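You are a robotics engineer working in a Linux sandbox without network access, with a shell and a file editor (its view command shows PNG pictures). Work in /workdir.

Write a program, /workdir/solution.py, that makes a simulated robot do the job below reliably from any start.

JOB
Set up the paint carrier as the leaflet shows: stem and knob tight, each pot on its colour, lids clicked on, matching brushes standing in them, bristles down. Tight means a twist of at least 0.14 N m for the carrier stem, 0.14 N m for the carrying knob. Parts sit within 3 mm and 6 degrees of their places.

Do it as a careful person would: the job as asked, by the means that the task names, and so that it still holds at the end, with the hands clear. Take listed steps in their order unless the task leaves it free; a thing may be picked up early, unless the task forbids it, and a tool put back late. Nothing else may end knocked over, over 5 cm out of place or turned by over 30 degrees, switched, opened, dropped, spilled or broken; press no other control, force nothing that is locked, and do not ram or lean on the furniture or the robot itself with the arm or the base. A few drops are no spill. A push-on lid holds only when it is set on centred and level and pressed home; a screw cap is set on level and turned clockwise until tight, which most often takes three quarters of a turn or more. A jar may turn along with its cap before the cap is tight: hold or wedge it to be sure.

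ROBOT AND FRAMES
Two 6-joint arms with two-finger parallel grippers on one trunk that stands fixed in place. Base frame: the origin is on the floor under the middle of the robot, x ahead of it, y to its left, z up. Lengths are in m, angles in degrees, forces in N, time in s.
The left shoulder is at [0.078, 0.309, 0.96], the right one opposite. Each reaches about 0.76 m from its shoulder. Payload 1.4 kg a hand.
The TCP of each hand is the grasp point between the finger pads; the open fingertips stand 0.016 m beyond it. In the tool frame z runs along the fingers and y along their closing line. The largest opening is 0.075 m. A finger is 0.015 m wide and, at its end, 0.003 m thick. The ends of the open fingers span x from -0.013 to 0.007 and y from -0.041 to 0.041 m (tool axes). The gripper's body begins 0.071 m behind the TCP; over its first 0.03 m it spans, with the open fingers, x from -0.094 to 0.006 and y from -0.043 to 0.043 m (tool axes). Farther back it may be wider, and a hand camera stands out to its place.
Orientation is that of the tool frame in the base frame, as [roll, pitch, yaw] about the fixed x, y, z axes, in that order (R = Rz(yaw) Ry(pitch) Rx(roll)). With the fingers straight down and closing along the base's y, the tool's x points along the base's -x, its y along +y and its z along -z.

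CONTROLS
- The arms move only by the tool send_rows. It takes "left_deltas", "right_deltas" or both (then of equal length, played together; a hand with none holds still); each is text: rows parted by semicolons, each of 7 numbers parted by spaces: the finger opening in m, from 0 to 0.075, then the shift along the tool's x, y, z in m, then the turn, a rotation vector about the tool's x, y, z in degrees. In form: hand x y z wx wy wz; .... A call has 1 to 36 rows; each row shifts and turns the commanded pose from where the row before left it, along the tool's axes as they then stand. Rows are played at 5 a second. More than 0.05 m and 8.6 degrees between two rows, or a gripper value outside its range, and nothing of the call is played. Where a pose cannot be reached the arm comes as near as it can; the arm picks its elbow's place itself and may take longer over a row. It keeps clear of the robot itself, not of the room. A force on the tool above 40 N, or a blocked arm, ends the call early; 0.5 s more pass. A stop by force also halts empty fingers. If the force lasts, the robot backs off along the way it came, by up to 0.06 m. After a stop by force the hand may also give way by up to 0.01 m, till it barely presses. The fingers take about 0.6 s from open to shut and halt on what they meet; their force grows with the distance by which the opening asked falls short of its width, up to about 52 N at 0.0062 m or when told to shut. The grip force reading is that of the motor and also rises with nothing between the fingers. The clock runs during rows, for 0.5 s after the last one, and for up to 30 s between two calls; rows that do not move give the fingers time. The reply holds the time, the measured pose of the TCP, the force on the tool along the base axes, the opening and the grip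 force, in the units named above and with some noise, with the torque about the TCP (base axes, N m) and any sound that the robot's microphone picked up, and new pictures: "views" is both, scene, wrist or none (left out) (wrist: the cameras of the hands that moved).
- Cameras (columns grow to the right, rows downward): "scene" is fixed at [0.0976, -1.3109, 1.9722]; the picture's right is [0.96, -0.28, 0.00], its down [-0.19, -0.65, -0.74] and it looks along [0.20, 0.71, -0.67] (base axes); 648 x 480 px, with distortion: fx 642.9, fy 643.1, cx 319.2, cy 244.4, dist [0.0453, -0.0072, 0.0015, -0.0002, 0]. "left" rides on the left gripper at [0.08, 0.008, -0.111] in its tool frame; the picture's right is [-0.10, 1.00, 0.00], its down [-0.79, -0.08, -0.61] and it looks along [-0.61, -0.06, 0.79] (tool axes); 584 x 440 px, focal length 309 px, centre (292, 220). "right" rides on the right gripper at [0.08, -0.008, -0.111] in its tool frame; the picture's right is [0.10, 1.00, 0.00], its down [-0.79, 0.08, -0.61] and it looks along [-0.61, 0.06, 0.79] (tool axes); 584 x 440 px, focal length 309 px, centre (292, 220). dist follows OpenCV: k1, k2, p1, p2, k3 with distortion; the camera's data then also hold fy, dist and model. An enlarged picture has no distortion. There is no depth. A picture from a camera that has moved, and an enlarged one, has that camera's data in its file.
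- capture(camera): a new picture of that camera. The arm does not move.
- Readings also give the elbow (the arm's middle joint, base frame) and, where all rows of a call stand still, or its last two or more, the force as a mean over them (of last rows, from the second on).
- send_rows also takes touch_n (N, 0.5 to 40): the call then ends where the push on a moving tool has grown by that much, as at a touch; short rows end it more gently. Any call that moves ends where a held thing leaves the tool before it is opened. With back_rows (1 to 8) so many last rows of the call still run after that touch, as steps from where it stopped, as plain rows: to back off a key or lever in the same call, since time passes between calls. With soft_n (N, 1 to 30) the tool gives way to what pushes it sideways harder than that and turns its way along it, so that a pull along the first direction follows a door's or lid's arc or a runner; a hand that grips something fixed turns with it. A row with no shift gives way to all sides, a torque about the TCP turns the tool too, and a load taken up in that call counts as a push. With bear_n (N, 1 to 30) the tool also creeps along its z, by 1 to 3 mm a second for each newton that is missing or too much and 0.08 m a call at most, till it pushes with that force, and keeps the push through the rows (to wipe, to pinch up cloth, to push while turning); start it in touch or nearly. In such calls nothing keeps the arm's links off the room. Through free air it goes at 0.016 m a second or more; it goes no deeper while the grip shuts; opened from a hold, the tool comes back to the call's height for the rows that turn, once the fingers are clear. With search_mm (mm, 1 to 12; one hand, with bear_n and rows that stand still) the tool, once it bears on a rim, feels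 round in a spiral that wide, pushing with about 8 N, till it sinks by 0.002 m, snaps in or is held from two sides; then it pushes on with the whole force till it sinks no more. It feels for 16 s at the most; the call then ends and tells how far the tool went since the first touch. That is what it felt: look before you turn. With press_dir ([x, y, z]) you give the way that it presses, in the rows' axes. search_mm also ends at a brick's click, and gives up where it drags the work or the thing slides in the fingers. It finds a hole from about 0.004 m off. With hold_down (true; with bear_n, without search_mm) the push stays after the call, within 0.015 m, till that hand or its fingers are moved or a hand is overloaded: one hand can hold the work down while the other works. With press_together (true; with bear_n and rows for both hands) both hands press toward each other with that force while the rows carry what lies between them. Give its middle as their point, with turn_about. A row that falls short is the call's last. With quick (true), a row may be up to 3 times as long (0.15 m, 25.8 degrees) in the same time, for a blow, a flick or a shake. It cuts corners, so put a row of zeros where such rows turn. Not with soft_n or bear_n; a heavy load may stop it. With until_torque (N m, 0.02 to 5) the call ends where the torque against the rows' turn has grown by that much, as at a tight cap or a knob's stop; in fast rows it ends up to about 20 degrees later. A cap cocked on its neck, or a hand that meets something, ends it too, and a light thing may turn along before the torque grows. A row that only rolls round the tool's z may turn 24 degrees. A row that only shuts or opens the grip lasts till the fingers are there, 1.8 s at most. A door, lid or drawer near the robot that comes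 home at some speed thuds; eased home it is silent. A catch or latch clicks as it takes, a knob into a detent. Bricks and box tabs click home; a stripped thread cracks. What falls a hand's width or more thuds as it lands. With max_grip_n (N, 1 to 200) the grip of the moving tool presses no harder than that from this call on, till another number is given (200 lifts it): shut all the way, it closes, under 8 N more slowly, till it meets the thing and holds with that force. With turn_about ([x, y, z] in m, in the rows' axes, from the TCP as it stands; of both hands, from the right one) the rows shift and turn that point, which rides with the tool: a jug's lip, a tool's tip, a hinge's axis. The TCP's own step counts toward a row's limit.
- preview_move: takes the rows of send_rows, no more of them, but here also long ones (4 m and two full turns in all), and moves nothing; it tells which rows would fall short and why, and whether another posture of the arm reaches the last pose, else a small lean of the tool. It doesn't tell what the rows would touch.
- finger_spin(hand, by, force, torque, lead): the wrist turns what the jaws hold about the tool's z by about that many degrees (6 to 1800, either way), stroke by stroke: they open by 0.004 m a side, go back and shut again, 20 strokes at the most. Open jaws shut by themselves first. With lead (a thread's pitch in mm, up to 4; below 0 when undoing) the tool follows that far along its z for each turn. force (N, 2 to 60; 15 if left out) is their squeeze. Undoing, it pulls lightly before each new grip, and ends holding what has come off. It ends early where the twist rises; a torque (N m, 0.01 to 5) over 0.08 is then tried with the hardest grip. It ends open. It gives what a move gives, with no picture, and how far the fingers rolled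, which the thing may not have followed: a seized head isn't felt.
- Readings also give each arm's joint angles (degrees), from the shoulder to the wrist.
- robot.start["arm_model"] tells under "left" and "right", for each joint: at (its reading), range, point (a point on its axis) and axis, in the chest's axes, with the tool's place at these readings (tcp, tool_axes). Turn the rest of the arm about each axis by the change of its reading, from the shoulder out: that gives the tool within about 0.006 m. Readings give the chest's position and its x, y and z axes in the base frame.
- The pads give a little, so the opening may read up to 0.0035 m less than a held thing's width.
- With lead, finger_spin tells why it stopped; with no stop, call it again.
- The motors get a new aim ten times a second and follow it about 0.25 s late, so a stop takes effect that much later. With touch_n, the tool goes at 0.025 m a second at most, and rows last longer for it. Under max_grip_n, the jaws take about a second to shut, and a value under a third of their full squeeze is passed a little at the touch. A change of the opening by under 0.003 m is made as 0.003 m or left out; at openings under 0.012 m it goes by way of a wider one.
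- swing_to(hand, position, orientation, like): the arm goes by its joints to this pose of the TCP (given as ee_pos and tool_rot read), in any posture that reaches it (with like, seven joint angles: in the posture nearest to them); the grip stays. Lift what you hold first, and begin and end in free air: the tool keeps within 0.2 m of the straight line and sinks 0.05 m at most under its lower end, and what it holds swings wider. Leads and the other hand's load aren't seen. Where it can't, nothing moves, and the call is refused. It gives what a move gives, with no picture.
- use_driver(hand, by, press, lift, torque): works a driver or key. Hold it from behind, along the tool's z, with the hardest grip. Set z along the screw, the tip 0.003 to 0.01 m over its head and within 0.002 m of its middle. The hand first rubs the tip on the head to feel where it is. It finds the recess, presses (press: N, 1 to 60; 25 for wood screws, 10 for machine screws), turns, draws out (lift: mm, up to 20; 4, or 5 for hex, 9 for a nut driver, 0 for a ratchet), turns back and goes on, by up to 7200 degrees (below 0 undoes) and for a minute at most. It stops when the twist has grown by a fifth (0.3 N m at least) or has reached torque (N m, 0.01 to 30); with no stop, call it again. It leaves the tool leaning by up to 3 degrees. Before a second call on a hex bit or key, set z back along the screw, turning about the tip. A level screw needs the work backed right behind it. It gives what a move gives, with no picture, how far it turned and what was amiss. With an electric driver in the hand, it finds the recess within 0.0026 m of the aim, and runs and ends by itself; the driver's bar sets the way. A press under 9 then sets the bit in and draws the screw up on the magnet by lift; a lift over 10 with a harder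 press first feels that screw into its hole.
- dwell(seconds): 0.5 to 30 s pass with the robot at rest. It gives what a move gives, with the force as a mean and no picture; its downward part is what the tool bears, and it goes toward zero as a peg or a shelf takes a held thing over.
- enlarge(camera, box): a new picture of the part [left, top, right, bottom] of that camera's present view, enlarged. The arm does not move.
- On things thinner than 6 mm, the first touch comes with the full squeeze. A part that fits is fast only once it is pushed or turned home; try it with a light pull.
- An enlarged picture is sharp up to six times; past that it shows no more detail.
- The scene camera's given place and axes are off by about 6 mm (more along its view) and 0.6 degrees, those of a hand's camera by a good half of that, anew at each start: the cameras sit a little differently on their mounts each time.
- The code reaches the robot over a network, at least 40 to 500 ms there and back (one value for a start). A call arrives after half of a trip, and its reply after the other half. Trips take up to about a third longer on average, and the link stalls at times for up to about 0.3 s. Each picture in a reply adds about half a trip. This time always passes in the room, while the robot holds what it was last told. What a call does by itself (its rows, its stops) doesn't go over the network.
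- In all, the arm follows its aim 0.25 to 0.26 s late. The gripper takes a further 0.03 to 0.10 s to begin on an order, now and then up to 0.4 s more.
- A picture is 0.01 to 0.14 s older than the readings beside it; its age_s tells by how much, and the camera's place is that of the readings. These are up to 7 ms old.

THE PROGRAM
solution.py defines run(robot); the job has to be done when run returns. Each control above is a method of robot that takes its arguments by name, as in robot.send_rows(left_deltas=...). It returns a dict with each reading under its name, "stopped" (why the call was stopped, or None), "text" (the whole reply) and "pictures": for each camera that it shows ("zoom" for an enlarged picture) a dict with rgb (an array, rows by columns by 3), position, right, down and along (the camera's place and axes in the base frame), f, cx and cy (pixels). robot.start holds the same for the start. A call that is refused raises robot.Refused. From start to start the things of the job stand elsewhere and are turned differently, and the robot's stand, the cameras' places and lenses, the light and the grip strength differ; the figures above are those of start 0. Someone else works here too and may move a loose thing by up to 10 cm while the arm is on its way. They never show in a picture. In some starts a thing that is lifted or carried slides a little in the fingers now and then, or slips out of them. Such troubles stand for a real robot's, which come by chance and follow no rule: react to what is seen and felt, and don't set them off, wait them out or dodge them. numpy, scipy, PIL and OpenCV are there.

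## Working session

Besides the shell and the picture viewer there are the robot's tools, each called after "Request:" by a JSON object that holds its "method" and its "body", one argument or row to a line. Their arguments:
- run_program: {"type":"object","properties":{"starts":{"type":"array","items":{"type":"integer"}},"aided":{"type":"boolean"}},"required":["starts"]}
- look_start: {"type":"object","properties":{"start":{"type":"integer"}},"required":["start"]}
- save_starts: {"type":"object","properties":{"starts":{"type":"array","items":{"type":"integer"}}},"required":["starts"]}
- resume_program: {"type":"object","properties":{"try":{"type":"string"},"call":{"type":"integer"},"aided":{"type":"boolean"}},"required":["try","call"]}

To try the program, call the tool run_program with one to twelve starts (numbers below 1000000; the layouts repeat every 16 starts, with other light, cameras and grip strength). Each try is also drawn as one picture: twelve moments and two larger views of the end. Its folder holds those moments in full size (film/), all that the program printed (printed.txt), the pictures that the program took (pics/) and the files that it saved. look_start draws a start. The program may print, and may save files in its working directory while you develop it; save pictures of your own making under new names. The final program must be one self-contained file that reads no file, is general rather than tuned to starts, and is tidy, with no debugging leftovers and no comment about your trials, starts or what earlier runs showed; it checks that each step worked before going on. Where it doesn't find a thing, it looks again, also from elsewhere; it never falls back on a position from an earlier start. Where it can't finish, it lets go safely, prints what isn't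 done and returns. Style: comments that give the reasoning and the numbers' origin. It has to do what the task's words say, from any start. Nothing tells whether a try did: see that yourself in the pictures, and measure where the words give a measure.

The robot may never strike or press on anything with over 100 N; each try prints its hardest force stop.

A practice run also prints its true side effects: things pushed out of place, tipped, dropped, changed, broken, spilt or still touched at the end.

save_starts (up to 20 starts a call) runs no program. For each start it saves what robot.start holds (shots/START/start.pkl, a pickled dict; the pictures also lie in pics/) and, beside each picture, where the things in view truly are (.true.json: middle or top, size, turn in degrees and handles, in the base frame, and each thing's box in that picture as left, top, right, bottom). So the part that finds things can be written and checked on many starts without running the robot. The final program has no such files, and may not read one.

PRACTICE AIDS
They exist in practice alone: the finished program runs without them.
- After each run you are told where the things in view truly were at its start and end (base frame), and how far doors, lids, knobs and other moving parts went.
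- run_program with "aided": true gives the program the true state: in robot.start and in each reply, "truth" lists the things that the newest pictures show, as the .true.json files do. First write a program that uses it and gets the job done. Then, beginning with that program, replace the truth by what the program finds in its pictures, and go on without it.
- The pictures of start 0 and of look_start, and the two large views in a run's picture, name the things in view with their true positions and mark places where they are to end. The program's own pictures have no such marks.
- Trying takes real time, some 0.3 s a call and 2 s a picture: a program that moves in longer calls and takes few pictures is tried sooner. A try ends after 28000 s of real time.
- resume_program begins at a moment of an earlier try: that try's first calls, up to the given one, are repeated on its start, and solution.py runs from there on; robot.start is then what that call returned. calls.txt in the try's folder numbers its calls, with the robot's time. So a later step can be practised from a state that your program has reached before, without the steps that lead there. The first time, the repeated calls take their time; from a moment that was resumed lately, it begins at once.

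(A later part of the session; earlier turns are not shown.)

```bash
cd /workdir; cat dev/src/35_ground.py dev/src/40_arm.py dev/src/50_paths.py
```

```text
class Ground:
    """A map of the table top in 5 mm cells: bare table, tray floors and tray rims."""

    CELL, CORNER, SHAPE = 0.005, np.array([0.05, -0.85]), (180, 340)

    def __init__(self):
        index = np.indices(self.SHAPE).reshape(2, -1).T
        self.points = np.c_[self.CORNER + self.CELL * index, np.full(len(index), TRAY_FLOOR)]
        self.votes = np.zeros(len(index))               # for tray, less those against
        self.heights = np.full(self.SHAPE, TRAY_RIM)    # unmapped ground may be a rim
        self.even = np.zeros(self.SHAPE)                # radius of level ground round each cell

    def cell(self, points):
        index = np.rint((points[..., :2] - self.CORNER) / self.CELL).astype(int)
        return tuple(np.moveaxis(np.clip(index, 0, np.array(self.SHAPE) - 1), -1, 0))

    def height(self, points):
        return self.heights[self.cell(points)]

    def add(self, picture, camera, solids):
        """Count the colour of each cell that the picture shows from nearby."""
        seen = apply(inverse(camera), self.points)
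        pixels = picture.project(seen)
        keep = np.flatnonzero((seen[:, 2] > 0.05) & (length(seen) < 0.55) & (picture.at(picture.free, pixels) > 0))
        for solid in solids:
            keep = keep[~solid.hides(place_of(camera), self.points[keep])]
        label = picture.at(picture.label, pixels[keep])
        self.votes[keep] += 1.0 * (label == TRAY) - 1.0 * (label == WHITE)

    def finish(self, footprints):
        """Draw the map.  footprints are points on the parts' feet: a tray is a patch of its
        colour that reaches to some, and since the table is convex, all between is on it."""
        under = self.cell(footprints)
        mask = cv2.morphologyEx((self.votes > 0).reshape(self.SHAPE).astype(np.uint8), cv2.MORPH_OPEN,
                                np.ones((5, 5), np.uint8))
        count, patch = cv2.connectedComponents(cv2.dilate(mask, np.ones((5, 5), np.uint8)))
        support = [np.transpose(under)[:, ::-1]]
        self.heights[:] = 0.0
        for number in set(patch[under]) - {0}:
            cells = np.argwhere((patch == number) & (mask > 0))[:, ::-1]
            if len(cells) * self.CELL ** 2 > 0.02:
                support.append(np.rint(cv2.boxPoints(cv2.minAreaRect(cells))).astype(np.int32))
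                cv2.fillConvexPoly(self.heights, support[-1], TRAY_FLOOR)
                cv2.polylines(self.heights, support[-1:], True, TRAY_RIM, 3)
        level = np.zeros(self.SHAPE, np.uint8)
        cv2.fillConvexPoly(level, cv2.convexHull(np.vstack(support).astype(np.int32)), 1)
        level[self.heights == TRAY_RIM] = 0
        self.even = self.CELL * cv2.distanceTransform(level, cv2.DIST_L2, 5)


def printed_points(views):
    """Points of the room, by crossing the sight lines of features that two views share."""
    sift, sights = cv2.SIFT_create(contrastThreshold=0.02), []
    for picture, camera in views:
        features, looks = sift.detectAndCompute(picture.grey(), picture.free)
        if len(features) > 1:
            rays = unit(picture.rays([feature.pt for feature in features])) @ camera[:3, :3].T
            sights.append((place_of(camera), rays, looks))
    points = []
    for (eye, rays, looks), (other_eye, other_rays, other_looks) in itertools.combinations(sights, 2):
        for best, second in cv2.BFMatcher().knnMatch(looks, other_looks, k=2):
            ray, other_ray = rays[best.queryIdx], other_rays[best.trainIdx]
            if best.distance < 0.75 * second.distance and ray @ other_ray < np.cos(6 * DEG):
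                far, other_far = np.linalg.lstsq(np.c_[ray, -other_ray], other_eye - eye, rcond=None)[0]
                if min(far, other_far) > 0.18 and length(eye + far * ray - other_eye - other_far * other_ray) < 0.004:
                    points.append(eye + far * ray)
    return np.reshape(points, (-1, 3))


def sheet_through(points):
    """The leaflet as a box round the steep plane that holds most of the points, or None."""
    if len(points) < 20:
        return None
    trios = points[np.random.default_rng(0).integers(len(points), size=(400, 3))]
    normals = unit(np.cross(trios[:, 1] - trios[:, 0], trios[:, 2] - trios[:, 0]))
    near = np.abs(np.sum((points - trios[:, :1]) * normals[:, None], axis=2)) < 0.008
    points = points[near[np.argmax(near.sum(axis=1) * (length(normals[:, :2]) > 0.5))]]
    if len(points) < 20:
        return None
    normal = np.linalg.svd(points - points.mean(axis=0), full_matrices=False)[2][2]
    normal *= np.sign(normal[0])
    level = unit(np.cross(UP, normal))
    pose = np.eye(4)
    pose[:3, :3] = np.c_[level, np.cross(normal, level), normal]
    middle = np.percentile(points @ pose[:3, :3], [1, 99], axis=0).mean(axis=0)
    middle[1] = LEAFLET_SIZE[1] / 2 - middle[2] * pose[2, 2] / pose[2, 1]     # it stands on the table
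    return Box(pose @ shift(middle + LEAFLET_SIZE[2] / 2 * UP), LEAFLET_SIZE)


# ======================================================================================
# One arm: its readings, its true pose as the filter has it, its moves and its pictures.
# ======================================================================================

MOST_ROWS = 36
# Paces as (shift, turn) a row; the control allows 0.05 m and 8.6 degrees.
BRISK, STEADY, SLOW = (0.03, 6.5 * DEG), (0.01, 5 * DEG), (0.003, 3 * DEG)
SOFTEST, STIFFEST = 1000.0, 5000.0      # N/m: how the push grows as the command goes on past a touch
# Radians per N m.  The wrist joints give about 0.1; less is taken, so as never to overdo it.
WRIST_GIVE = np.array([0, 0, 0, 0.07, 0.07, 0.07])


class Setback(Exception):
    """A step did not work out; the message says what was seen or felt."""


class Stopped(Setback):
    """The robot ended a move early; the message has its reason."""


class Arm:
    def __init__(self, robot, side, world):
        self.robot, self.side, self.sign, self.world = robot, side, SIDES[side], world
        self.holding, self.latest, self.heard = None, None, ""
        self.load_doubt = 0.0           # how far the held part may have slid since it was last seen
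        self.casts = []
        self.slack = np.zeros(6)        # side of the gear play that each joint rests on, -1 to 1
        self.take_readings(robot.start)
        self.aim = self.read            # the commanded joint angles
        self.grip = WIDE_OPEN           # the commanded opening
        shot = robot.start["pictures"][side]
        self.focal = shot["f"]
        self.nominal_mount = inverse(forward(self.sign, self.read)) @ camera_pose(shot)

    def take_readings(self, reply):
        pose = shift(reply[self.side + "_ee_pos"])
        pose[:3, :3] = Rotation.from_euler("xyz", reply[self.side + "_tool_rot"], degrees=True).as_matrix()
        self.read = joints_for(self.sign, pose)
        self.weight = weight_torques(self.sign, self.read)
        self.opening = reply[self.side + "_opening"]
        self.force = np.array(reply.get(self.side + "_mean force", reply[self.side + "_contact_force"]))
        self.torque = np.array(reply[self.side + "_torque"])

    # ---- from readings to the truth; errors may be a stack of the filter's unknowns -------

    def joint_errors(self, errors):
        out = errors[..., ZERO] + errors[..., PLAY] * (PLAY_BY_WEIGHT * np.tanh(self.weight / 0.1)
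                                                       - PLAY_BY_TRAVEL * self.slack)
        out[..., 1:5] += errors[..., SAG] * self.weight[1:5]
        return out

    def foot(self, errors):
        """Carries the base frame of this arm's readings into the world."""
        at = shoulder(self.sign)
        return nudge(shift(at - USUAL_TABLE_HEIGHT * UP), errors[..., FOOT]) @ shift(-at)

    def pose_at(self, joints, errors=None):
        """The tool's true pose when the joints read like this."""
        errors = self.world.errors[self.side] if errors is None else errors
        pose = self.foot(errors) @ forward(self.sign, joints + self.joint_errors(errors))
        return pose @ nudge(np.eye(4), errors[..., LEFTOVER])

    def joints_at(self, pose):
        """What the joints read when the tool truly is at this pose."""
        errors = self.world.errors[self.side]
        own = inverse(self.foot(errors)) @ pose @ inverse(nudge(np.eye(4), errors[LEFTOVER]))
        return joints_for(self.sign, own) - self.joint_errors(errors)

    def tool(self):
        return self.pose_at(self.read)

    def mount(self, errors=None):
        errors = self.world.errors[self.side] if errors is None else errors
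        return nudge(self.nominal_mount, errors[..., MOUNT])

    def camera(self, errors=None):
        return self.pose_at(self.read, errors) @ self.mount(errors)

    def load_pose(self):
        return self.camera() @ self.holding.pose

    def hold(self):
        """The tool's pose in the frame of the part that it holds."""
        return inverse(self.mount() @ self.holding.pose)

    def links(self, joints):
        centres, radii = link_balls(self.sign, joints)
        return apply(self.foot(self.world.errors[self.side]), centres), radii

    def body(self, frame=np.eye(4)):
        """The whole arm as a rough solid, for the other arm to keep away from."""
        centres, radii = self.links(self.read)
        hand = apply(self.tool(), np.array([[-0.01, 0, -0.02], [-0.045, 0, -0.09], [0.05, 0, -0.12]]))
        return Balls(apply(inverse(frame), np.r_[centres, hand]), np.r_[radii, 0.06, 0.08, 0.06] + 0.01)

    # ---- moves -----------------------------------------------------------------------

    def play(self, path=(), rest=0, **options):
        """Command these joint angles, one a row, then rest for some rows.  Gives the reply."""
        path = [self.aim, *path]
        path += path[-1:] * rest
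        for first in range(0, len(path) - 1, MOST_ROWS):
            reply = self.send(np.array(path[first:first + MOST_ROWS + 1]), options)
            if reply["stopped"]:
                break
        return reply

    def send(self, path, options):
        poses = forward(self.sign, path)
        steps = difference(inverse(poses[:-1]) @ poses[1:], np.eye(4))
        rows = "; ".join(" ".join(f"{value:.6f}" for value in (self.grip, *step[3:], *step[:3] / DEG))
                         for step in steps)
        before = self.read
        try:
            reply = self.robot.send_rows(**{self.side + "_deltas": rows}, **options)
        except self.robot.Refused as refusal:
            raise Setback(f"a move was refused: {refusal}") from None
        self.heard += str(reply.get("heard", ""))
        for arm in self.world.arms:
            arm.take_readings(reply)
        for step in np.diff(path, axis=0) + (self.read - before - path[-1] + path[0]) / len(steps):
            self.slack = np.clip(self.slack + step / PLAY_BY_TRAVEL.max(), -1, 1)
        self.aim = path[-1]
        fell_short = any("out of reach" in key for key in reply)
        if fell_short or reply["stopped"]:
            self.aim = self.read
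        elif "bear_n" in options:
            # The robot has crept down by itself; the push tells how deep the command now lies.
            sunk = poses[-1, 2, 3] - forward(self.sign, self.read)[2, 3] + 2 * self.force[2] / (SOFTEST + STIFFEST)
            self.aim = joints_for(self.sign, raised(poses[-1], -sunk))
        if reply["stopped"]:
            raise Stopped(reply["stopped"])
        if fell_short and np.ptp(path, axis=0).any():
            raise Setback(f"the {self.side} arm could not reach a pose")
        return reply

    def follow(self, path, pace, rest=0, **options):
        """Command a dense path of joint angles at a pace, with a gentle start and end."""
        steps = difference(forward(self.sign, path[1:]), forward(self.sign, path[:-1]))
        effort = np.max([length(steps[:, 3:]) / pace[0], length(steps[:, :3]) / pace[1],
                         np.abs(np.diff(path, axis=0)).max(axis=1) / (1.5 * pace[1])], axis=0)
        along = np.r_[0, np.cumsum(effort + 1e-9)]
        count = np.arange(int(np.ceil(min(along[-1] + 2, 3 * along[-1]))))
        stations = np.cumsum(np.minimum(np.minimum(count, count[::-1]) + 1, 3))
        stations = stations * along[-1] / stations[-1]
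        rows = np.column_stack([np.interp(stations, along, column) for column in path.T])
        return self.play(rows, rest, **options)

    def glide(self, goal, pace=STEADY, rest=0, **options):
        """Take the command to a pose on a straight line."""
        start = self.pose_at(self.aim)
        path = self.joints_at(nudge(start, np.linspace(0, 1, 12)[:, None] * difference(goal, start)))
        if joint_room(path).min() < min(joint_room(self.aim), 0) - 0.1 * DEG:
            raise Setback(f"a straight move lies outside the {self.side} arm's range")
        return self.follow(path, pace, rest, **options)

    def correct(self, goal, pace=STEADY, rest=0, **options):
        """Move the command by what the tool still lacks to a pose, which takes out the trailing."""
        return self.glide(nudge(self.pose_at(self.aim), difference(goal, self.tool())), pace, rest, **options)

    def settle(self, goal, within):
        """Correct till the tool, or the foot of its load, is this near to its goal sideways, and twice
        that in height.  The soft joints overshoot a small step, so each is 0.6 of what is lacking."""
        for _ in range(6):
            lack = difference(goal, self.tool())
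            gap = lack[3:] if self.holding is None else place_of(goal @ inverse(self.hold()) - self.load_pose())
            if max(length(gap[:2]), abs(gap[2]) / 2) < within and length(lack[:3]) < 1 * DEG:
                break
            if length(lack[3:]) > 0.005 or length(lack[:3]) > 3 * DEG:
                self.correct(goal, rest=1)
            else:
                self.play([self.joints_at(nudge(self.pose_at(self.aim), 0.6 * lack))], rest=2)

    def set_fingers(self, opening, **options):
        self.grip = float(np.clip(opening, 0, WIDE_OPEN))
        self.play(rest=1, **options)

    # ---- pictures --------------------------------------------------------------------

    def still_shot(self):
        """At rest, a picture's camera place is within 2 mm of the last readings."""
        shot = self.robot.capture(camera=self.side)["pictures"][self.side]
        if length(shot["position"] - place_of(forward(self.sign, self.read) @ self.nominal_mount)) > 0.003:
            self.play(rest=4)
            shot = self.robot.capture(camera=self.side)["pictures"][self.side]
        return shot

    def pictures(self, close_up=None):
        """A picture, and an enlarged one of the part of it that shows the points close_up."""
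        shots = [self.still_shot()]
        # A camera keeps its cast, and its first pictures, of the base, show much bare table.
        if len(self.casts) < 12:
            self.casts.append(colour_cast(shots[0]["rgb"]))
        white = np.median(self.casts, axis=0) * np.percentile(shots[0]["rgb"][..., 1], 75)
        settings = white, inverse(self.mount()), self.opening
        whole = Picture(shots[0], *settings)
        if close_up is not None:
            pixels = whole.project(apply(inverse(self.camera()), close_up))
            size = np.array(whole.label.shape[::-1])
            low, high = np.clip([pixels.min(axis=0) - 14, pixels.max(axis=0) + 14], 0, size).astype(int)
            if 0.05 < ((high - low) / size).min() and ((high - low) / size).max() < 0.7:
                reply = self.robot.enlarge(camera=self.side, box=[*low.tolist(), *high.tolist()])
                return [whole, Picture(reply["pictures"]["zoom"], *settings)]
        return [whole]

    def look(self, close_up=None):
        """Take pictures and learn from them.  Gives the parts that they confirm."""
        self.latest = self.pictures(close_up)
        return self.world.observe(self, self.latest)


def camera_pose(shot):
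    pose = shift(shot["position"])
    pose[:3, :3] = Rotation.from_matrix(np.c_[shot["right"], shot["down"], shot["along"]]).as_matrix()
    return pose


# ======================================================================================
# Ways through the room.
# ======================================================================================

SAFE_GAP = 0.02         # in travel the tool trails its command and cuts corners by up to 0.01 m
JOINT_SPARE = 4 * DEG   # kept free at each joint's end, for corrections
OVER_THE_KIT = 0.14     # no loose part is taller than the stem, 0.10 m
NEARLY_SHUT = 0.015     # the fingers hide least of the picture like this
RELAXED = np.array([5, 95, 60]) * DEG   # joints 2 to 4 with the hand high and away from the shoulder


class Obstacles:
    """All that one arm has to keep clear of, as things stand."""

    def __init__(self, arm, without=(), highest_ground=np.inf):
        self.arm, self.highest_ground = arm, highest_ground
        self.solids = arm.world.solids(without) + arm.world.fixtures
        self.solids += [other.body() for other in arm.world.arms if other is not arm and other not in without]

    def gaps(self, joints, opening, loaded=False):
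        """For each row of joint angles: the least gap to anything, and apart from that, the
        gap between the ground and the fingertips or their load."""
        arm = self.arm
        balls = hand_balls(arm.sign, opening)
        if loaded and arm.holding is not None:
            balls = np.r_[balls, arm.holding.balls(arm.mount() @ arm.holding.pose)]
        hand = apply(arm.pose_at(joints), balls[:, :3])
        links, link_radii = arm.links(joints)
        centres, radii = np.concatenate([hand, links], axis=1), np.r_[balls[:, 3], link_radii]
        ground = centres[..., 2] - radii - np.minimum(arm.world.ground.height(centres), self.highest_ground)
        tips = radii < 0.004
        gaps = [solid.distance(centres) - radii for solid in self.solids] + [ground[:, ~tips]]
        # By its readings, the robot stops a hand this near to its shoulder, its bar or the mast.
        as_read = apply(forward(arm.sign, joints), balls[:, :3])
        gaps += [length((as_read - shoulder(arm.sign))[..., :2]) - balls[:, 3] - 0.075,
                 Box(BAR_POSE, BAR_SIZE).distance(as_read) - balls[:, 3] - 0.013, as_read[..., 0] - 0.06]
        return np.min([gap.min(axis=1) for gap in gaps], axis=0), ground[:, tips].min(axis=1)


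def ladder(arm, joints):
    """Postures that rise from this one by a centimetre each.  Where the reach ends, the wrist is
    drawn in, mostly by leaning the hand, so that the fingers stay over their spot."""
    pose = arm.pose_at(joints)
    inward = unit((shoulder(arm.sign) - place_of(pose)) * [1, 1, 0])
    draw_in = np.r_[np.cross(UP, inward) * 0.5 * DEG, inward * 0.4 * MM]
    rungs, draws = [joints], 0
    while len(rungs) < 21 and draws < 5 * len(rungs):
        rung = arm.joints_at(nudge(raised(pose, 0.01 * len(rungs)), draws * draw_in))
        if joint_room(rung) > min(JOINT_SPARE, joint_room(joints)) - 0.5 * DEG:
            rungs.append(rung)
        else:
            draws += 1
    return np.array(rungs)


def route(arm, goal, opening):
    """A dense path to these joint angles: straight up, across in joint space, straight down.
    The lowest clear one is taken; where there is none, the crossing bows toward a relaxed arm."""
    obstacles = Obstacles(arm)
    ladders = [ladder(arm, arm.aim), ladder(arm, goal)]
    rung_gaps = [np.minimum(*obstacles.gaps(rungs, opening, loaded=True)) for rungs in ladders]
    best, best_lack = None, np.inf
    choices = itertools.product(*([n for n in (0, 2, 4, 7, 10, 13, 16, 20) if n < len(rungs) - 1]
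                                  + [len(rungs) - 1] for rungs in ladders))
    for bow, (up, down) in itertools.product((0.0, 0.4, 0.8), sorted(choices, key=length)):
        ends = np.array([ladders[0][up], ladders[1][down]])
        detour = bow * np.r_[0, RELAXED - ends.mean(axis=0)[1:4], 0, 0]
        share = np.linspace(0, 1, 2 + int(np.max(np.ptp(ends, axis=0) + 3 * np.abs(detour)) / (2 * DEG)))
        across = ends[0] + np.outer(share, ends[1] - ends[0]) + np.outer(np.sin(np.pi * share), detour)
        # Close to its ends, a way cannot be clearer than they are.
        spots = place_of(arm.pose_at(across))
        lack, wanted = 0.0, SAFE_GAP
        for gaps, count, spot in zip(rung_gaps, (up, down), spots[[0, -1]]):
            lack = max(lack, min(0.7 * gaps[0] - 0.001, gaps[0], SAFE_GAP) - gaps[:count + 1].min())
            wanted = np.minimum(wanted, max(0.8 * gaps[0], 0.004) + 0.25 * length(spots - spot))
        gaps = np.minimum(*obstacles.gaps(across, opening, loaded=True))
        lack = max(lack, np.max(wanted - gaps))
        if lack < best_lack and lack < SAFE_GAP / 2 and gaps.min() > 0.002:
            best, best_lack = np.r_[ladders[0][:up], across, ladders[1][:down][::-1]], lack
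            if lack <= 0:
                break
    return best


def rise(arm, height):
    rungs = ladder(arm, arm.aim)[:1 + max(round(height / 0.01), 0)]
    if len(rungs) > 1:
        arm.follow(rungs, STEADY)


def travel(arm, goal, opening=NEARLY_SHUT):
    """Go to a tool pose through free air.  Empty fingers first rise gently from whatever stands
    between them, and go to the opening on the way."""
    if arm.holding is None:
        gaps = [Obstacles(arm).gaps(ladder(arm, arm.aim), width)[0] for width in (arm.opening, opening, 0.0)]
        rise(arm, 0.01 * np.argmax(np.min(gaps, axis=0) > 0.008))
        arm.grip = opening
    joints = arm.joints_at(goal)
    path = route(arm, joints, max(arm.opening, arm.grip)) if joint_room(joints) > 0 else None
    if path is None:
        raise Setback(f"no clear way for the {arm.side} arm")
    arm.follow(path, BRISK)


def rest_pose(arm):
    """Beside its own shoulder and 0.25 m over the table: clear of the work and the other arm."""
    return tool_pose([0.24, 0.50 * arm.sign, 0.25], 45 * DEG * arm.sign, 10 * DEG)


def park(arm):
    if length(place_of(arm.tool()) - place_of(rest_pose(arm))) > 0.05:
        travel(arm, rest_pose(arm))


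def take_over(arm):
    """Only one arm at a time is out over the table."""
    for other in arm.world.arms:
        if other is not arm:
            park(other)


def viewpoints(arm, spot):
    """Tool poses that show a spot in the free upper part of the picture, the most natural
    first.  The fingertips stay over whatever has not been seen yet."""
    grid = np.array(list(itertools.product((0.24, 0.3, 0.37, 0.45), range(-75, 76, 25),
                                           range(-30, 46, 15), (-25, 0, 25))))
    distance, (yaw, lean, roll) = grid[:, 0], grid[:, 1:].T * DEG
    sight = unit(np.array([-0.33, 0.0, 0.94]))
    poses = (shift(spot) @ turn("z", heading(spot - shoulder(arm.sign)) + yaw) @ turn("x", roll)
             @ turn("y", np.pi - lean) @ shift(-distance[:, None] * sight - place_of(arm.mount())))
    order = np.argsort(4 * np.abs(distance - 0.3) + np.abs(yaw) + np.abs(lean) + 2 * np.abs(roll))
    poses = poses[order][joint_room(arm.joints_at(poses[order])) > 2 * JOINT_SPARE]
    if len(poses) == 0:
        return poses
    things, ground = Obstacles(arm).gaps(arm.joints_at(poses), NEARLY_SHUT, loaded=True)
    return poses[(things > 1.5 * SAFE_GAP) & (ground > OVER_THE_KIT)]
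```

```bash
cd /workdir; cat dev/src/60_survey.py dev/src/62_strays.py dev/src/65_check.py dev/src/70_grips.py
```

```text
# ======================================================================================
# Finding things.
# ======================================================================================

# Spots whose views cover all of the table that the left arm can reach; the right arm's mirror them.
SWEEP = np.array([[0.42, 0.0, 0], [0.27, 0.0, 0], [0.27, 0.25, 0], [0.27, 0.5, 0], [0.42, 0.55, 0],
                  [0.44, 0.27, 0], [0.62, 0.45, 0], [0.64, 0.2, 0], [0.56, -0.04, 0]])
# The kit is laid out on both sides of the base; spots for the left side, from the base.
BESIDE_BASE = np.array([[-0.08, 0.22, 0], [-0.08, 0.40, 0], [0.05, 0.42, 0], [0.05, 0.22, 0],
                        [0.19, 0.24, 0], [0.20, 0.42, 0]])


def go_to_view(arm, spot, attempt=0):
    """Take the camera over a spot; each further attempt is from another side.  False if it cannot."""
    take_over(arm)
    poses = viewpoints(arm, spot)
    if len(poses):
        for pose in poses[spread_out(arm.joints_at(poses), attempt + 3)[attempt:]]:
            if route(arm, arm.joints_at(pose), arm.opening) is not None:
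                travel(arm, pose)
                return True
    return False


def look_at(arm, spot, attempt=0):
    return arm.look() if go_to_view(arm, spot, attempt) else []


def spread_out(joints, count):
    """Indices of postures that differ as much as they can, beginning with the first."""
    chosen = [0]
    while len(chosen) < count:
        chosen.append(int(np.argmax(cdist(joints, joints[chosen]).min(axis=1))))
    return chosen


def nearest_arm(world, spot):
    return min(world.arms, key=lambda arm: length((spot - shoulder(arm.sign))[:2]))


def calibrate(arm):
    """Look at the base with very different wrist postures, which sorts out the joints' errors."""
    base = arm.world.base
    spots = list(SWEEP * [1, arm.sign, 1]) if base.pose is None else [place_of(base.pose)]
    if not any(base in look_at(arm, spot, attempt) for attempt in range(3) for spot in spots):
        raise Setback(f"the {arm.side} camera does not find the carrier's base")
    spot = base.middle(base.pose)
    poses = viewpoints(arm, spot)
    # The leaflet stands behind the base and is not mapped yet.
    poses = poses[place_of(poses)[:, 0] < spot[0] + 0.02]
    waiting = list(poses[spread_out(arm.joints_at(poses), 7)[1:]]) if len(poses) else []
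    while waiting:
        waiting.sort(key=lambda pose: -length(arm.joints_at(pose) - arm.read))
        travel(arm, waiting.pop())
        arm.look()


def leaflet_views(arm):
    """Three pictures across the base, from places 0.08 m apart and clear of the shoulder."""
    views, centre = [], place_of(arm.world.base.pose)
    for aside, height in ((0.14, 0.22), (0.20, 0.27), (0.26, 0.22)):
        spot = np.array([max(centre[0] - 0.04, 0.36), centre[1] + aside * arm.sign, height])
        pose = tool_pose(spot, heading(centre + [0.3, 0, 0] - spot), 50 * DEG)
        if joint_room(arm.joints_at(pose)) > JOINT_SPARE and route(arm, arm.joints_at(pose), 0) is not None:
            travel(arm, pose)
            arm.look()
            views.append((arm.latest[0], arm.camera()))
    return views


def survey(world):
    """Calibrate both arms, then map the leaflet, the parts, the trays and the brush rests."""
    views = []
    for arm in world.arms:
        calibrate(arm)
        views += leaflet_views(arm)
    points = printed_points(views)
    behind = points - place_of(world.base.pose)
    leaflet = sheet_through(points[(behind[:, 0] > 0.05) & (length(behind) < 0.6) & (points[:, 2] > 0.012)])
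    world.fixtures[1:] = [leaflet] if leaflet else []

    world.sought.update(world.parts)
    for arm in reversed(world.arms):
        for spot in place_of(world.base.pose) + BESIDE_BASE * [1, arm.sign, 1]:
            if go_to_view(arm, spot):
                arm.look()
                world.ground.add(arm.latest[0], arm.camera(), world.solids() + world.fixtures)
    for attempt, arm, spot in itertools.product(range(2), world.arms, SWEEP):
        if any(part.state == "lost" for part in world.parts):
            look_at(arm, spot * [1, arm.sign, 1], attempt)
    found = [part for part in world.parts if part.state == "loose"]
    world.ground.finish(np.vstack([part.skin(part.pose) for part in found]))
    for part in found:
        world.ground_part(part)
    for brush in world.brushes:
        if brush in found and brush.middle(brush.pose)[2] > TRAY_FLOOR + brush.radius + 0.003:
            along = shift(place_of(brush.pose) * [1, 1, 0]) @ turn("z", heading(brush.pose[:3, 2]))
            world.fixtures += [Box(along @ shift([station, 0, 0]), REST_SIZE) for station in REST_STATIONS]
    world.surveyed = True


# ======================================================================================
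# Finding a part again.  One that has slipped from the hand or been knocked may lie anyhow
# and on anything, so its axis is sought in all directions and checked from several sides.
# ======================================================================================

class Sighting:
    """One part in an arm's latest pictures."""

    def __init__(self, arm, part):
        self.world, self.part, self.pictures, self.camera = arm.world, part, arm.latest, arm.camera()
        members = [(part, np.eye(4))]
        self.outline = StrayOutline(members, arm.world.outline(arm, members).in_the_way)

    def evidence(self, match):
        """The contour points that speak for a match, less 1.5 for each that does not.  A pot's
        ends have the same outline, but its bottom is evenly lit and its mouth is not."""
        points = match.count * (2.5 * match.support - 1.5)
        if self.part.kind == "pot" and unit(place_of(match.pose)) @ match.pose[:3, 2] > 0.25:
            picture, ring = self.pictures[0], apply(match.pose, circle(0.017, 0, 36))
            ring = ring[picture.at(picture.free, picture.project(ring)) > 0]
            for solid in self.outline.in_the_way:
                ring = ring[~solid.hides(np.zeros(3), ring)]
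            if len(ring) > 18:
                dark, light = np.percentile(picture.at(picture.grey(), picture.project(ring)), [15, 85])
                points += match.count * (1.0 if dark > 0.7 * light else -0.3)
        return points

    def seeds(self):
        """Pixels at which the part may be.  A lid has the table's colour and the stem the
        base's, so for these, blobs of brightness count too: their faces, holes and stud."""
        picture = self.pictures[0]
        blobs = list(patches(picture, self.part))
        if self.part.kind in ("lid", "stem"):
            blobs += cv2.MSER_create(4, 30, 6000).detectRegions(picture.grey())[0]
        pixels = np.reshape([blob.mean(axis=0) for blob in sorted(blobs, key=len, reverse=True)], (-1, 2))
        nearby = cv2.blur(np.float32(picture.label == self.part.colour), (21, 21))
        pixels = pixels[(picture.at(picture.free, pixels) > 0) & (picture.at(nearby, pixels) > 0.2)]
        return pixels[~np.tril(cdist(pixels, pixels) < 10, -1).any(axis=1)]

    def spots(self):
        """The part's middle for each seed, if it rests on what lies behind that pixel."""
        world, part = self.world, self.part
        alike = world.fixtures[:2] + world.solids([other for other in world.parts if other.state == "lost"
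                                                   or other in (part, world.base) or other.colour != part.colour])
        for ray in unit(self.pictures[0].rays(self.seeds())) @ self.camera[:3, :3].T:
            points = place_of(self.camera) + np.outer(np.arange(0.1, SIGHT, 0.004), ray)
            hits = points[np.min([points[:, 2]] + [solid.distance(points) for solid in world.others(part)], axis=0) < 0]
            if len(hits) and all(solid.distance(hits[:1])[0] > 0.003 for solid in alike):
                yield hits[0] - ray * (min(part.radius, part.height / 2) + 0.006)

    def suspects(self, spot):
        """The poses near a spot that suit this picture best.  The axes that are tried lie on a
        golden-angle spiral, close enough to bring the part's ends within about 0.004 m."""
        part, into = self.part, inverse(self.camera)
        size = max(2 * part.radius, part.height)
        count = int((size / 0.006) ** 2)
        poses = (shift(spot) @ turn("z", 2.4 * np.arange(count)) @ turn("y", np.arccos(np.linspace(1, -1, count)))
                 @ shift(-part.height / 2 * UP))
        slid = [self.outline.slide(self.pictures[0], into @ pose, level_spread(size / 5)) for pose in poses]
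        # The first and the last stand level, which is the likeliest.
        slid = slid[:1] + slid[-1:] + sorted(slid[1:-1], key=lambda item: -item[0])[:6]
        matches = [self.outline.fit(self.pictures, pose, doubt_about(part, pose, 0.007, 7 * DEG))
                   for agreement, pose in slid if agreement > 0.33]
        matches = sorted((match for match in matches if match and match.support > 0.6), key=self.evidence)
        return [self.camera @ match.pose for match in matches[-3:]]


def doubt_about(part, pose, distance, angle):
    """Covariance of a pose whose doubt is the same in all directions about the part's middle."""
    to_foot = lever(place_of(pose) - part.middle(pose))
    return to_foot @ level_spread(distance, distance, angle, angle) @ to_foot.T


def cross_check(sightings, part, pose, doubt):
    """Fit a pose to the sightings, twice round, each narrowing the doubt that the others left.
    Gives the evidence for it, the number of sightings that bear it out, and the fitted pose."""
    spread = doubt_about(part, pose, doubt, doubt * DEG / MM)
    camera_doubt = level_spread(1.5 * MM, 1.5 * MM, 1 * DEG, 1 * DEG)
    matches = {}
    for sighting in 2 * sightings:
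        camera = sighting.camera
        guess, own = inverse(camera) @ pose, into_axes(camera, spread)
        match = matches[sighting] = sighting.outline.fit(sighting.pictures, guess, own + camera_doubt)
        if match and match.support > 0.5:
            weight = match.information @ inverse(np.eye(6) + (own + camera_doubt) @ match.information)
            pose = camera @ nudge(guess, own @ np.linalg.solve(own + camera_doubt, difference(match.pose, guess)))
            spread = into_axes(inverse(camera), own - own @ weight @ own)
    return (sum(sighting.evidence(match) for sighting, match in matches.items() if match),
            sum(match.support > 0.7 and match.count > 20 for match in matches.values() if match), pose)


def locate(sightings, near=None):
    """The part's pose that these sightings bear out best, or None."""
    world, part = sightings[0].world, sightings[0].part
    likely = [part.pose, world.seat_of(part) if part.has_seat() else None]
    found = [cross_check(sightings, part, pose, 0.005) for pose in likely if pose is not None]
    for first, sighting in enumerate(sightings):
        order = sightings[first:] + sightings[:first]
        spots = [spot for spot in sighting.spots() if near is None or length(spot - near) < 0.07]
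        found += [cross_check(order, part, pose, 0.01) for spot in spots for pose in sighting.suspects(spot)]
    found = [(score, votes, pose) for score, votes, pose in found if score > 0 and votes >= min(2, len(sightings))
             and all(solid.distance(part.middle(pose)[None])[0] > 0.002 for solid in world.others(part))]
    if not found:
        return None
    best = max(found, key=lambda item: item[0])
    reverse = best[2] @ shift(part.height * UP) @ turn("x", np.pi)
    found = [best] + [cross_check(sightings, part, either, 0.004) for either in (best[2], reverse)]
    return max(found, key=lambda item: item[0])[2]


def sightings_of(world, parts, spot, radius):
    """Look closely at what lies within a radius of a spot, from four sides.  Gives a list of
    sightings for each part."""
    arm, found = nearest_arm(world, spot), [[] for _ in parts]
    for attempt in range(4):
        if go_to_view(arm, spot, attempt):
            arm.play(rest=3)    # the soft arm swings on for about a second
            arm.look(spot + corners([-radius, -radius, 0], [radius, radius, 0]))
            for sightings, part in zip(found, parts):
                sightings.append(Sighting(arm, part))
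    return found


def examine(world, part, spot):
    """Make out how the part lies near a spot.  False if it is not there."""
    world.lose(part, world.pose_of(part))
    sightings, = sightings_of(world, [part], spot, 0.015 + max(part.radius, part.height / 2))
    pose = locate(sightings, spot) if sightings else None
    trace("examine", str(part), spot, None if pose is None else (part.middle(pose) / MM, pose[:3, 2]))
    if pose is None:
        return False
    if in_place(world, part, pose):
        part.state, part.pose = "fitted", part.seat()
        part.fast |= HANDLING[part.kind].rest == 0
        return True
    # A knob that leans by less than 25 degrees rolls back on its flat; the others show their tilt well.
    upright = tilt_of(pose) < (25 if part.kind == "knob" else 4) * DEG
    if upright:
        pose = shift(part.middle(pose) - part.height / 2 * UP)
    world.put(part, raised(pose, max(-part.lowest(pose), 0)),
              level_spread(0.003, 0.002, 3 * DEG, 0.0 if upright else 3 * DEG))
    world.ground_part(part)
    return True


def search(world, part):
    """Look for a part where it was last seen, round about there, then all over the table.
    Each search for it takes other viewpoints than the one before."""
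    views, first = [], part.searches % 4
    part.searches += 1
    if part not in world.sought:
        part.state = "lost"
    if part.pose is not None:
        spot = part.middle(part.pose) * [1, 1, 0]
        views += [(nearest_arm(world, spot), spot, first + attempt) for attempt in range(3)]
        views += [(nearest_arm(world, spot), spot + offset, first) for offset in circle(0.12, 0, 4)]
    views += [(arm, spot, first) for arm in world.arms for spot in SWEEP * [1, arm.sign, 1]]
    for arm, spot, attempt in views:
        if not go_to_view(arm, spot, attempt):
            continue
        if part in arm.look():
            return
        pose = None if part is world.base else locate([Sighting(arm, part)])
        if pose is not None and examine(world, part, part.middle(pose)):
            return
    raise Setback(f"the {part} is nowhere to be seen")


def in_place(world, part, pose):
    """Whether a part at this pose is down on its seat within the 3 mm and 6 degrees of the job,
    less a degree for doubt.  Then its mate centres it and keeps it from sitting lower, so in
    those directions the limits only have to cover a picture's error in depth."""
    if not part.has_seat():
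        return False
    found = inverse(world.seat_of(part)) @ pose
    offset = part.middle(found) - part.height / 2 * UP
    rest = 0.0 if part.fast else HANDLING[part.kind].rest
    return (length(offset[:2]) < 0.01 and -0.012 < offset[2] < rest + 0.003
            and tilt_of(found) < (25 if part.kind == "knob" else 5) * DEG)


def gauge(arm, part):
    """Measure a fitted part against the base in the arm's latest picture.  True if it is in place."""
    world, camera = arm.world, arm.camera()
    guess = inverse(camera) @ world.pose_of(part)
    outline = world.outline(arm, [(part, np.eye(4))])
    points, _, _, shown = outline.points(arm.latest[0], guess)
    if len(points) < 20 or shown < 0.2:
        return False
    # Its mate holds each part on the axis; only a brush has room to lean.
    spread = level_spread(0.7 * MM, 3 * MM, 1 * DEG, (3 if part.kind == "brush" else 0.7) * DEG)
    match = outline.fit(arm.latest, guess, into_axes(camera, spread))
    if match is None or match.support < 0.55:
        trace("gauge", str(part), "unseen", match and match.support)
        return False
    found = inverse(world.base.pose) @ camera @ match.pose
    trace("gauge", str(part), (place_of(found) - place_of(part.seat())) / MM, "%.1f" % (tilt_of(found) / DEG), "%.2f" % match.support)
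    if not in_place(world, part, camera @ match.pose):
        return False
    if not part.fast:
        part.pose = raised(part.seat(), np.clip(found[2, 3] - part.seat()[2, 3], 0, HANDLING[part.kind].rest))
    return True


def confirm(world, parts, arm=None):
    """Make sure that these fitted parts are at their seats: in the latest picture of the arm, if
    one is given, else from several sides.  A part that is not counts as lost."""
    doubtful = [part for part in parts if arm is None or not gauge(arm, part)]
    for attempt, viewer in itertools.product(range(3), world.arms):
        if doubtful and world.base in look_at(viewer, world.base.middle(world.base.pose) + 0.04 * UP, attempt):
            doubtful = [part for part in doubtful if not gauge(viewer, part)]
    for part in doubtful:
        world.lose(part, world.pose_of(part))
    if doubtful:
        raise Setback("not seen in place: " + ", ".join(map(str, doubtful)))


def inspect(world):
    """The last check.  The lids hide the pots, and vouch for them.  One picture does not show
    a lean toward the camera, so the brushes are measured from several sides at once, and a
    doubtful one once more from close by."""
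    confirm(world, [world.stem, world.knob] + world.lids)
    views = sightings_of(world, world.brushes, place_of(world.base.pose) + 0.1 * UP, WELL_CIRCLE + 0.02)
    for brush, sightings in zip(world.brushes, views):
        _, votes, pose = cross_check(sightings, brush, world.pose_of(brush), 0.004)
        trace("inspect", str(brush), votes, (brush.middle(pose) - brush.middle(world.pose_of(brush))) / MM, "%.1f" % (tilt_of(pose) / DEG))
        if votes < 2 or not in_place(world, brush, pose):
            examine(world, brush, brush.middle(pose))
        if brush.state == "loose":
            # What has knocked the brush may have wedged its pot askew in the well.
            press_home(world, next(lid for lid in world.lids if lid.well == brush.well))
        if brush.state != "fitted":
            world.lose(brush, brush.pose)
            raise Setback(f"the {brush} is not seen standing straight in its pot")
    world.inspected = True


# ======================================================================================
# Choosing grips.  The closing line always crosses the part's axis at a right angle, so a
# grip is a lean and a height, and the hand may stand at any angle round the axis.
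# ======================================================================================

class Handling:
    """How one kind of part is handled, in degrees, mm and N.

    grips: groups of (leans of the tool against the axis, heights of the pinch over the foot,
    tool z of the pinch, extra cost).  gap: left on each side by the open fingers.
    squeeze: grip force.  entry: how far over its seat the part first meets its mate.
    rest: how far over its seat it stays till it is screwed or pressed home."""

    def __init__(self, grips, gap, squeeze, entry, rest):
        self.leans, height, depth, self.costs = np.array([
            (lean * DEG, height * MM, depth * MM, cost)
            for leans, heights, depth, cost in grips for lean in leans for height in heights]).T
        self.grips = tool_pose(np.outer(height, UP), 0.0, self.leans) @ shift(-np.outer(depth, UP))
        self.gap, self.squeeze, self.entry, self.rest = gap * MM, squeeze, entry * MM, rest * MM


# An upright tool reaches only about 0.5 m, so grips lean forward.  A grip that leans by about 60
# degrees serves a lying part as well as a standing one, which stands up the brushes.  Between -50
# and -20 degrees the camera would see a brush end-on.  The sideways grips are for fallen parts.
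SIDEWAYS = [way * lean for way in (1, -1) for lean in (38, 50, 62, 75, 90, 110, 130, 142, 165)]
HANDLING = {
    "stem": Handling([((10, 20, 30, 40, 50), (70,), 4, 0), ((-10, *SIDEWAYS), (30, 64), 8, 3)],
                     gap=11, squeeze=35, entry=14, rest=4),
    "knob": Handling([((0, 10, 20, 30, 40), (16,), 6, 0), ((-25, -12, 50, 60), (16,), 6, 1),
                      (SIDEWAYS, (15,), 9, 3), (SIDEWAYS, (12, 18), 14, 7)], gap=10, squeeze=35, entry=14, rest=7),
    "pot": Handling([((15, 25, 35, 45), (38,), 4, 0), ((-15, 0, 55, 62), (38,), 4, 0.5),
                     (SIDEWAYS, (18, 36), 6, 3)], gap=7, squeeze=45, entry=16, rest=0),
    "lid": Handling([((0, 10, 20, 30, 40), (11,), 10, 0), ((-25, -12, 50), (11,), 10, 1),
                     (SIDEWAYS, (5, 11), 12, 3)], gap=6, squeeze=45, entry=13, rest=1.6),
    "brush": Handling([((-62, -55), (84,), 10, 0), ((-75, -65, -55, 45, 60, 75, 100, 125), (84, 105), 14, 4)],
                      gap=7, squeeze=25, entry=50, rest=0),
}
ROUND_THE_AXIS = turn("z", np.arange(0, 360, 10) * DEG)


def opening_for(part):
    return 2 * (part.radius + HANDLING[part.kind].gap)


def beside_rim(world, part, pose):
    """Whether a fallen part lies along a tray's rim and is too thin to be gripped above that."""
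    return (part.kind in ("brush", "stem") and abs(pose[2, 2]) < 0.3 and part.lowest(pose) < TRAY_FLOOR + 0.003
            and world.ground.even[world.ground.cell(part.middle(pose))] < opening_for(part) / 2 + 0.008)


def highest_ground(world, part, pose):
    """How much of a rim counts for the fingers.  Parts are laid out clear of its crest."""
    if part in world.sought:
        return TRAY_RIM - 0.003
    return part.lowest(pose) if beside_rim(world, part, pose) else TRAY_RIM


def awkwardness(arm, obstacles, poses, part, headroom):
    """A cost for handling a part at each of these tool poses: near 0 for a relaxed arm with room
    round the hand, infinite where the hand does not fit or cannot rise by headroom."""
    joints = arm.joints_at(poses)
    room = np.minimum(joint_room(joints), joint_room(arm.joints_at(raised(poses, headroom))))
    cost, within = np.full(room.shape, np.inf), room > JOINT_SPARE
    if within.any():
        things, ground = obstacles.gaps(joints[within], opening_for(part))
        if part not in arm.world.sought:
            # What has rolled stops at a tray's rim, which must not get between the fingers.
            ground = np.minimum(ground, obstacles.gaps(joints[within], 2 * part.radius)[1])
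        terms = [np.maximum(0.014 - things, 0) / 0.004, np.maximum(0.002 - ground, 0) / 0.001,
                 np.maximum(16 * DEG - room[within], 0) / (8 * DEG),
                 (joints[within, 4] - np.pi / 2) / (60 * DEG), joints[within, 5] / (120 * DEG)]
        # For a part that has given trouble, the fingertips may rest lightly on the ground.
        fits = (things > 0.002) & (ground > -min(1 + 1.5 * part.searches, 5) * MM)
        cost[within] = np.where(fits, np.sum(np.square(terms), axis=0), np.inf)
    return cost


def blind_share(arm, part, pose, tools):
    """The share of the part that stem and knob hide from the camera, for each tool pose."""
    world = arm.world
    if part in (world.stem, world.knob):
        return 0.0
    posts = [post.solids(world.seat_of(post))[0] for post in (world.stem, world.knob)]
    eyes = place_of(tools @ arm.mount()).reshape(-1, 3)
    hidden = [np.any([post.hides(point, eyes) for post in posts], axis=0) for point in part.skin(pose)[::5]]
    return np.mean(hidden, axis=0).reshape(tools.shape[:-2])


def slant(tool):
    """The wrist joints are some forty times softer than the others, so the hand pushes along the
    line through them.  Gives that line's level part, as seen from the origin of the outer frame."""
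    return unit(apply(tool, -WRIST_TO_TCP[None] - WRIST_LINK / 2 * UP)[..., 0, :]) * [1, 1, 0]


class Options:
    """For each grip, the best way for an arm to hold a part at a pose: its cost and tool pose.
    At its seat the part also has to be in view and, unless it is a brush, be pushed straight."""

    def __init__(self, arm, part, pose, grips=None, at_seat=False):
        grips = HANDLING[part.kind].grips if grips is None else grips
        entry = HANDLING[part.kind].entry if at_seat else 0.01
        poses = pose @ ROUND_THE_AXIS @ grips[:, None]
        obstacles = Obstacles(arm, [part] + arm.world.arms, highest_ground(arm.world, part, pose))
        self.round = awkwardness(arm, obstacles, poses, part, entry + HOVER)
        # The hand comes straight down, so a sloping closing line takes the lower finger's gap away.
        slope = np.abs(poses[..., 2, 1])
        self.round += np.where(slope < 0.35, np.square(slope / 0.15), np.inf)
        if at_seat:
            self.round += np.square(blind_share(arm, part, raised(pose, entry), raised(poses, entry)) / 0.25)
            self.round += np.square(length(slant(grips[:, None])) / 0.3) * (part.kind != "brush")
        self.cost, self.tool = self.round.min(axis=1), poses[np.arange(len(grips)), self.round.argmin(axis=1)]


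def best_tool_pose(arm, part, pose, grip, at_seat=False):
    options = Options(arm, part, pose, grip[None], at_seat)
    if not np.isfinite(options.cost[0]):
        raise Setback(f"the {arm.side} hand has no room or reach for this grip on the {part}")
    return options.tool[0]


def free_places(world, part, pose):
    """Up to 400 poses, on a grid of 0.035 m, in which a part that is now at this pose can be put
    down on level ground and clear of all else.  One grip turns it by a quarter turn at most, so a
    part that is upside down, or lies the wrong way round, has to be laid on its side on the way."""
    ground = world.ground
    spots = ground.points.reshape(*ground.SHAPE, 3)[::7, ::7].reshape(-1, 3).copy()
    spots[:, 2] = ground.height(spots)
    places = [] if part.kind == "brush" else [shift(spots)]
    if part.kind == "brush" or tilt_of(pose) > 45 * DEG:
        # The fingertips may reach past a brush, so that is let go a little over the ground.
        places += [shift(spots + max(part.radius, 0.011) * UP) @ turn("z", yaw * DEG) @ turn("y", np.pi / 2)
                   @ shift(-part.height / 2 * UP) for yaw in range(0, 360, 45)]
    places = np.concatenate(places)
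    axes = apply(places, np.outer([0, 0.5, 1], part.height * UP))
    free = ground.even[ground.cell(axes)] > max(part.radius, 0.015) + 0.005
    for solid in world.solids([part]) + world.fixtures:
        free &= solid.distance(axes) > part.radius + 0.02
    return np.random.default_rng(len(part.tried)).permutation(places[free.all(axis=1)])[:400]
```

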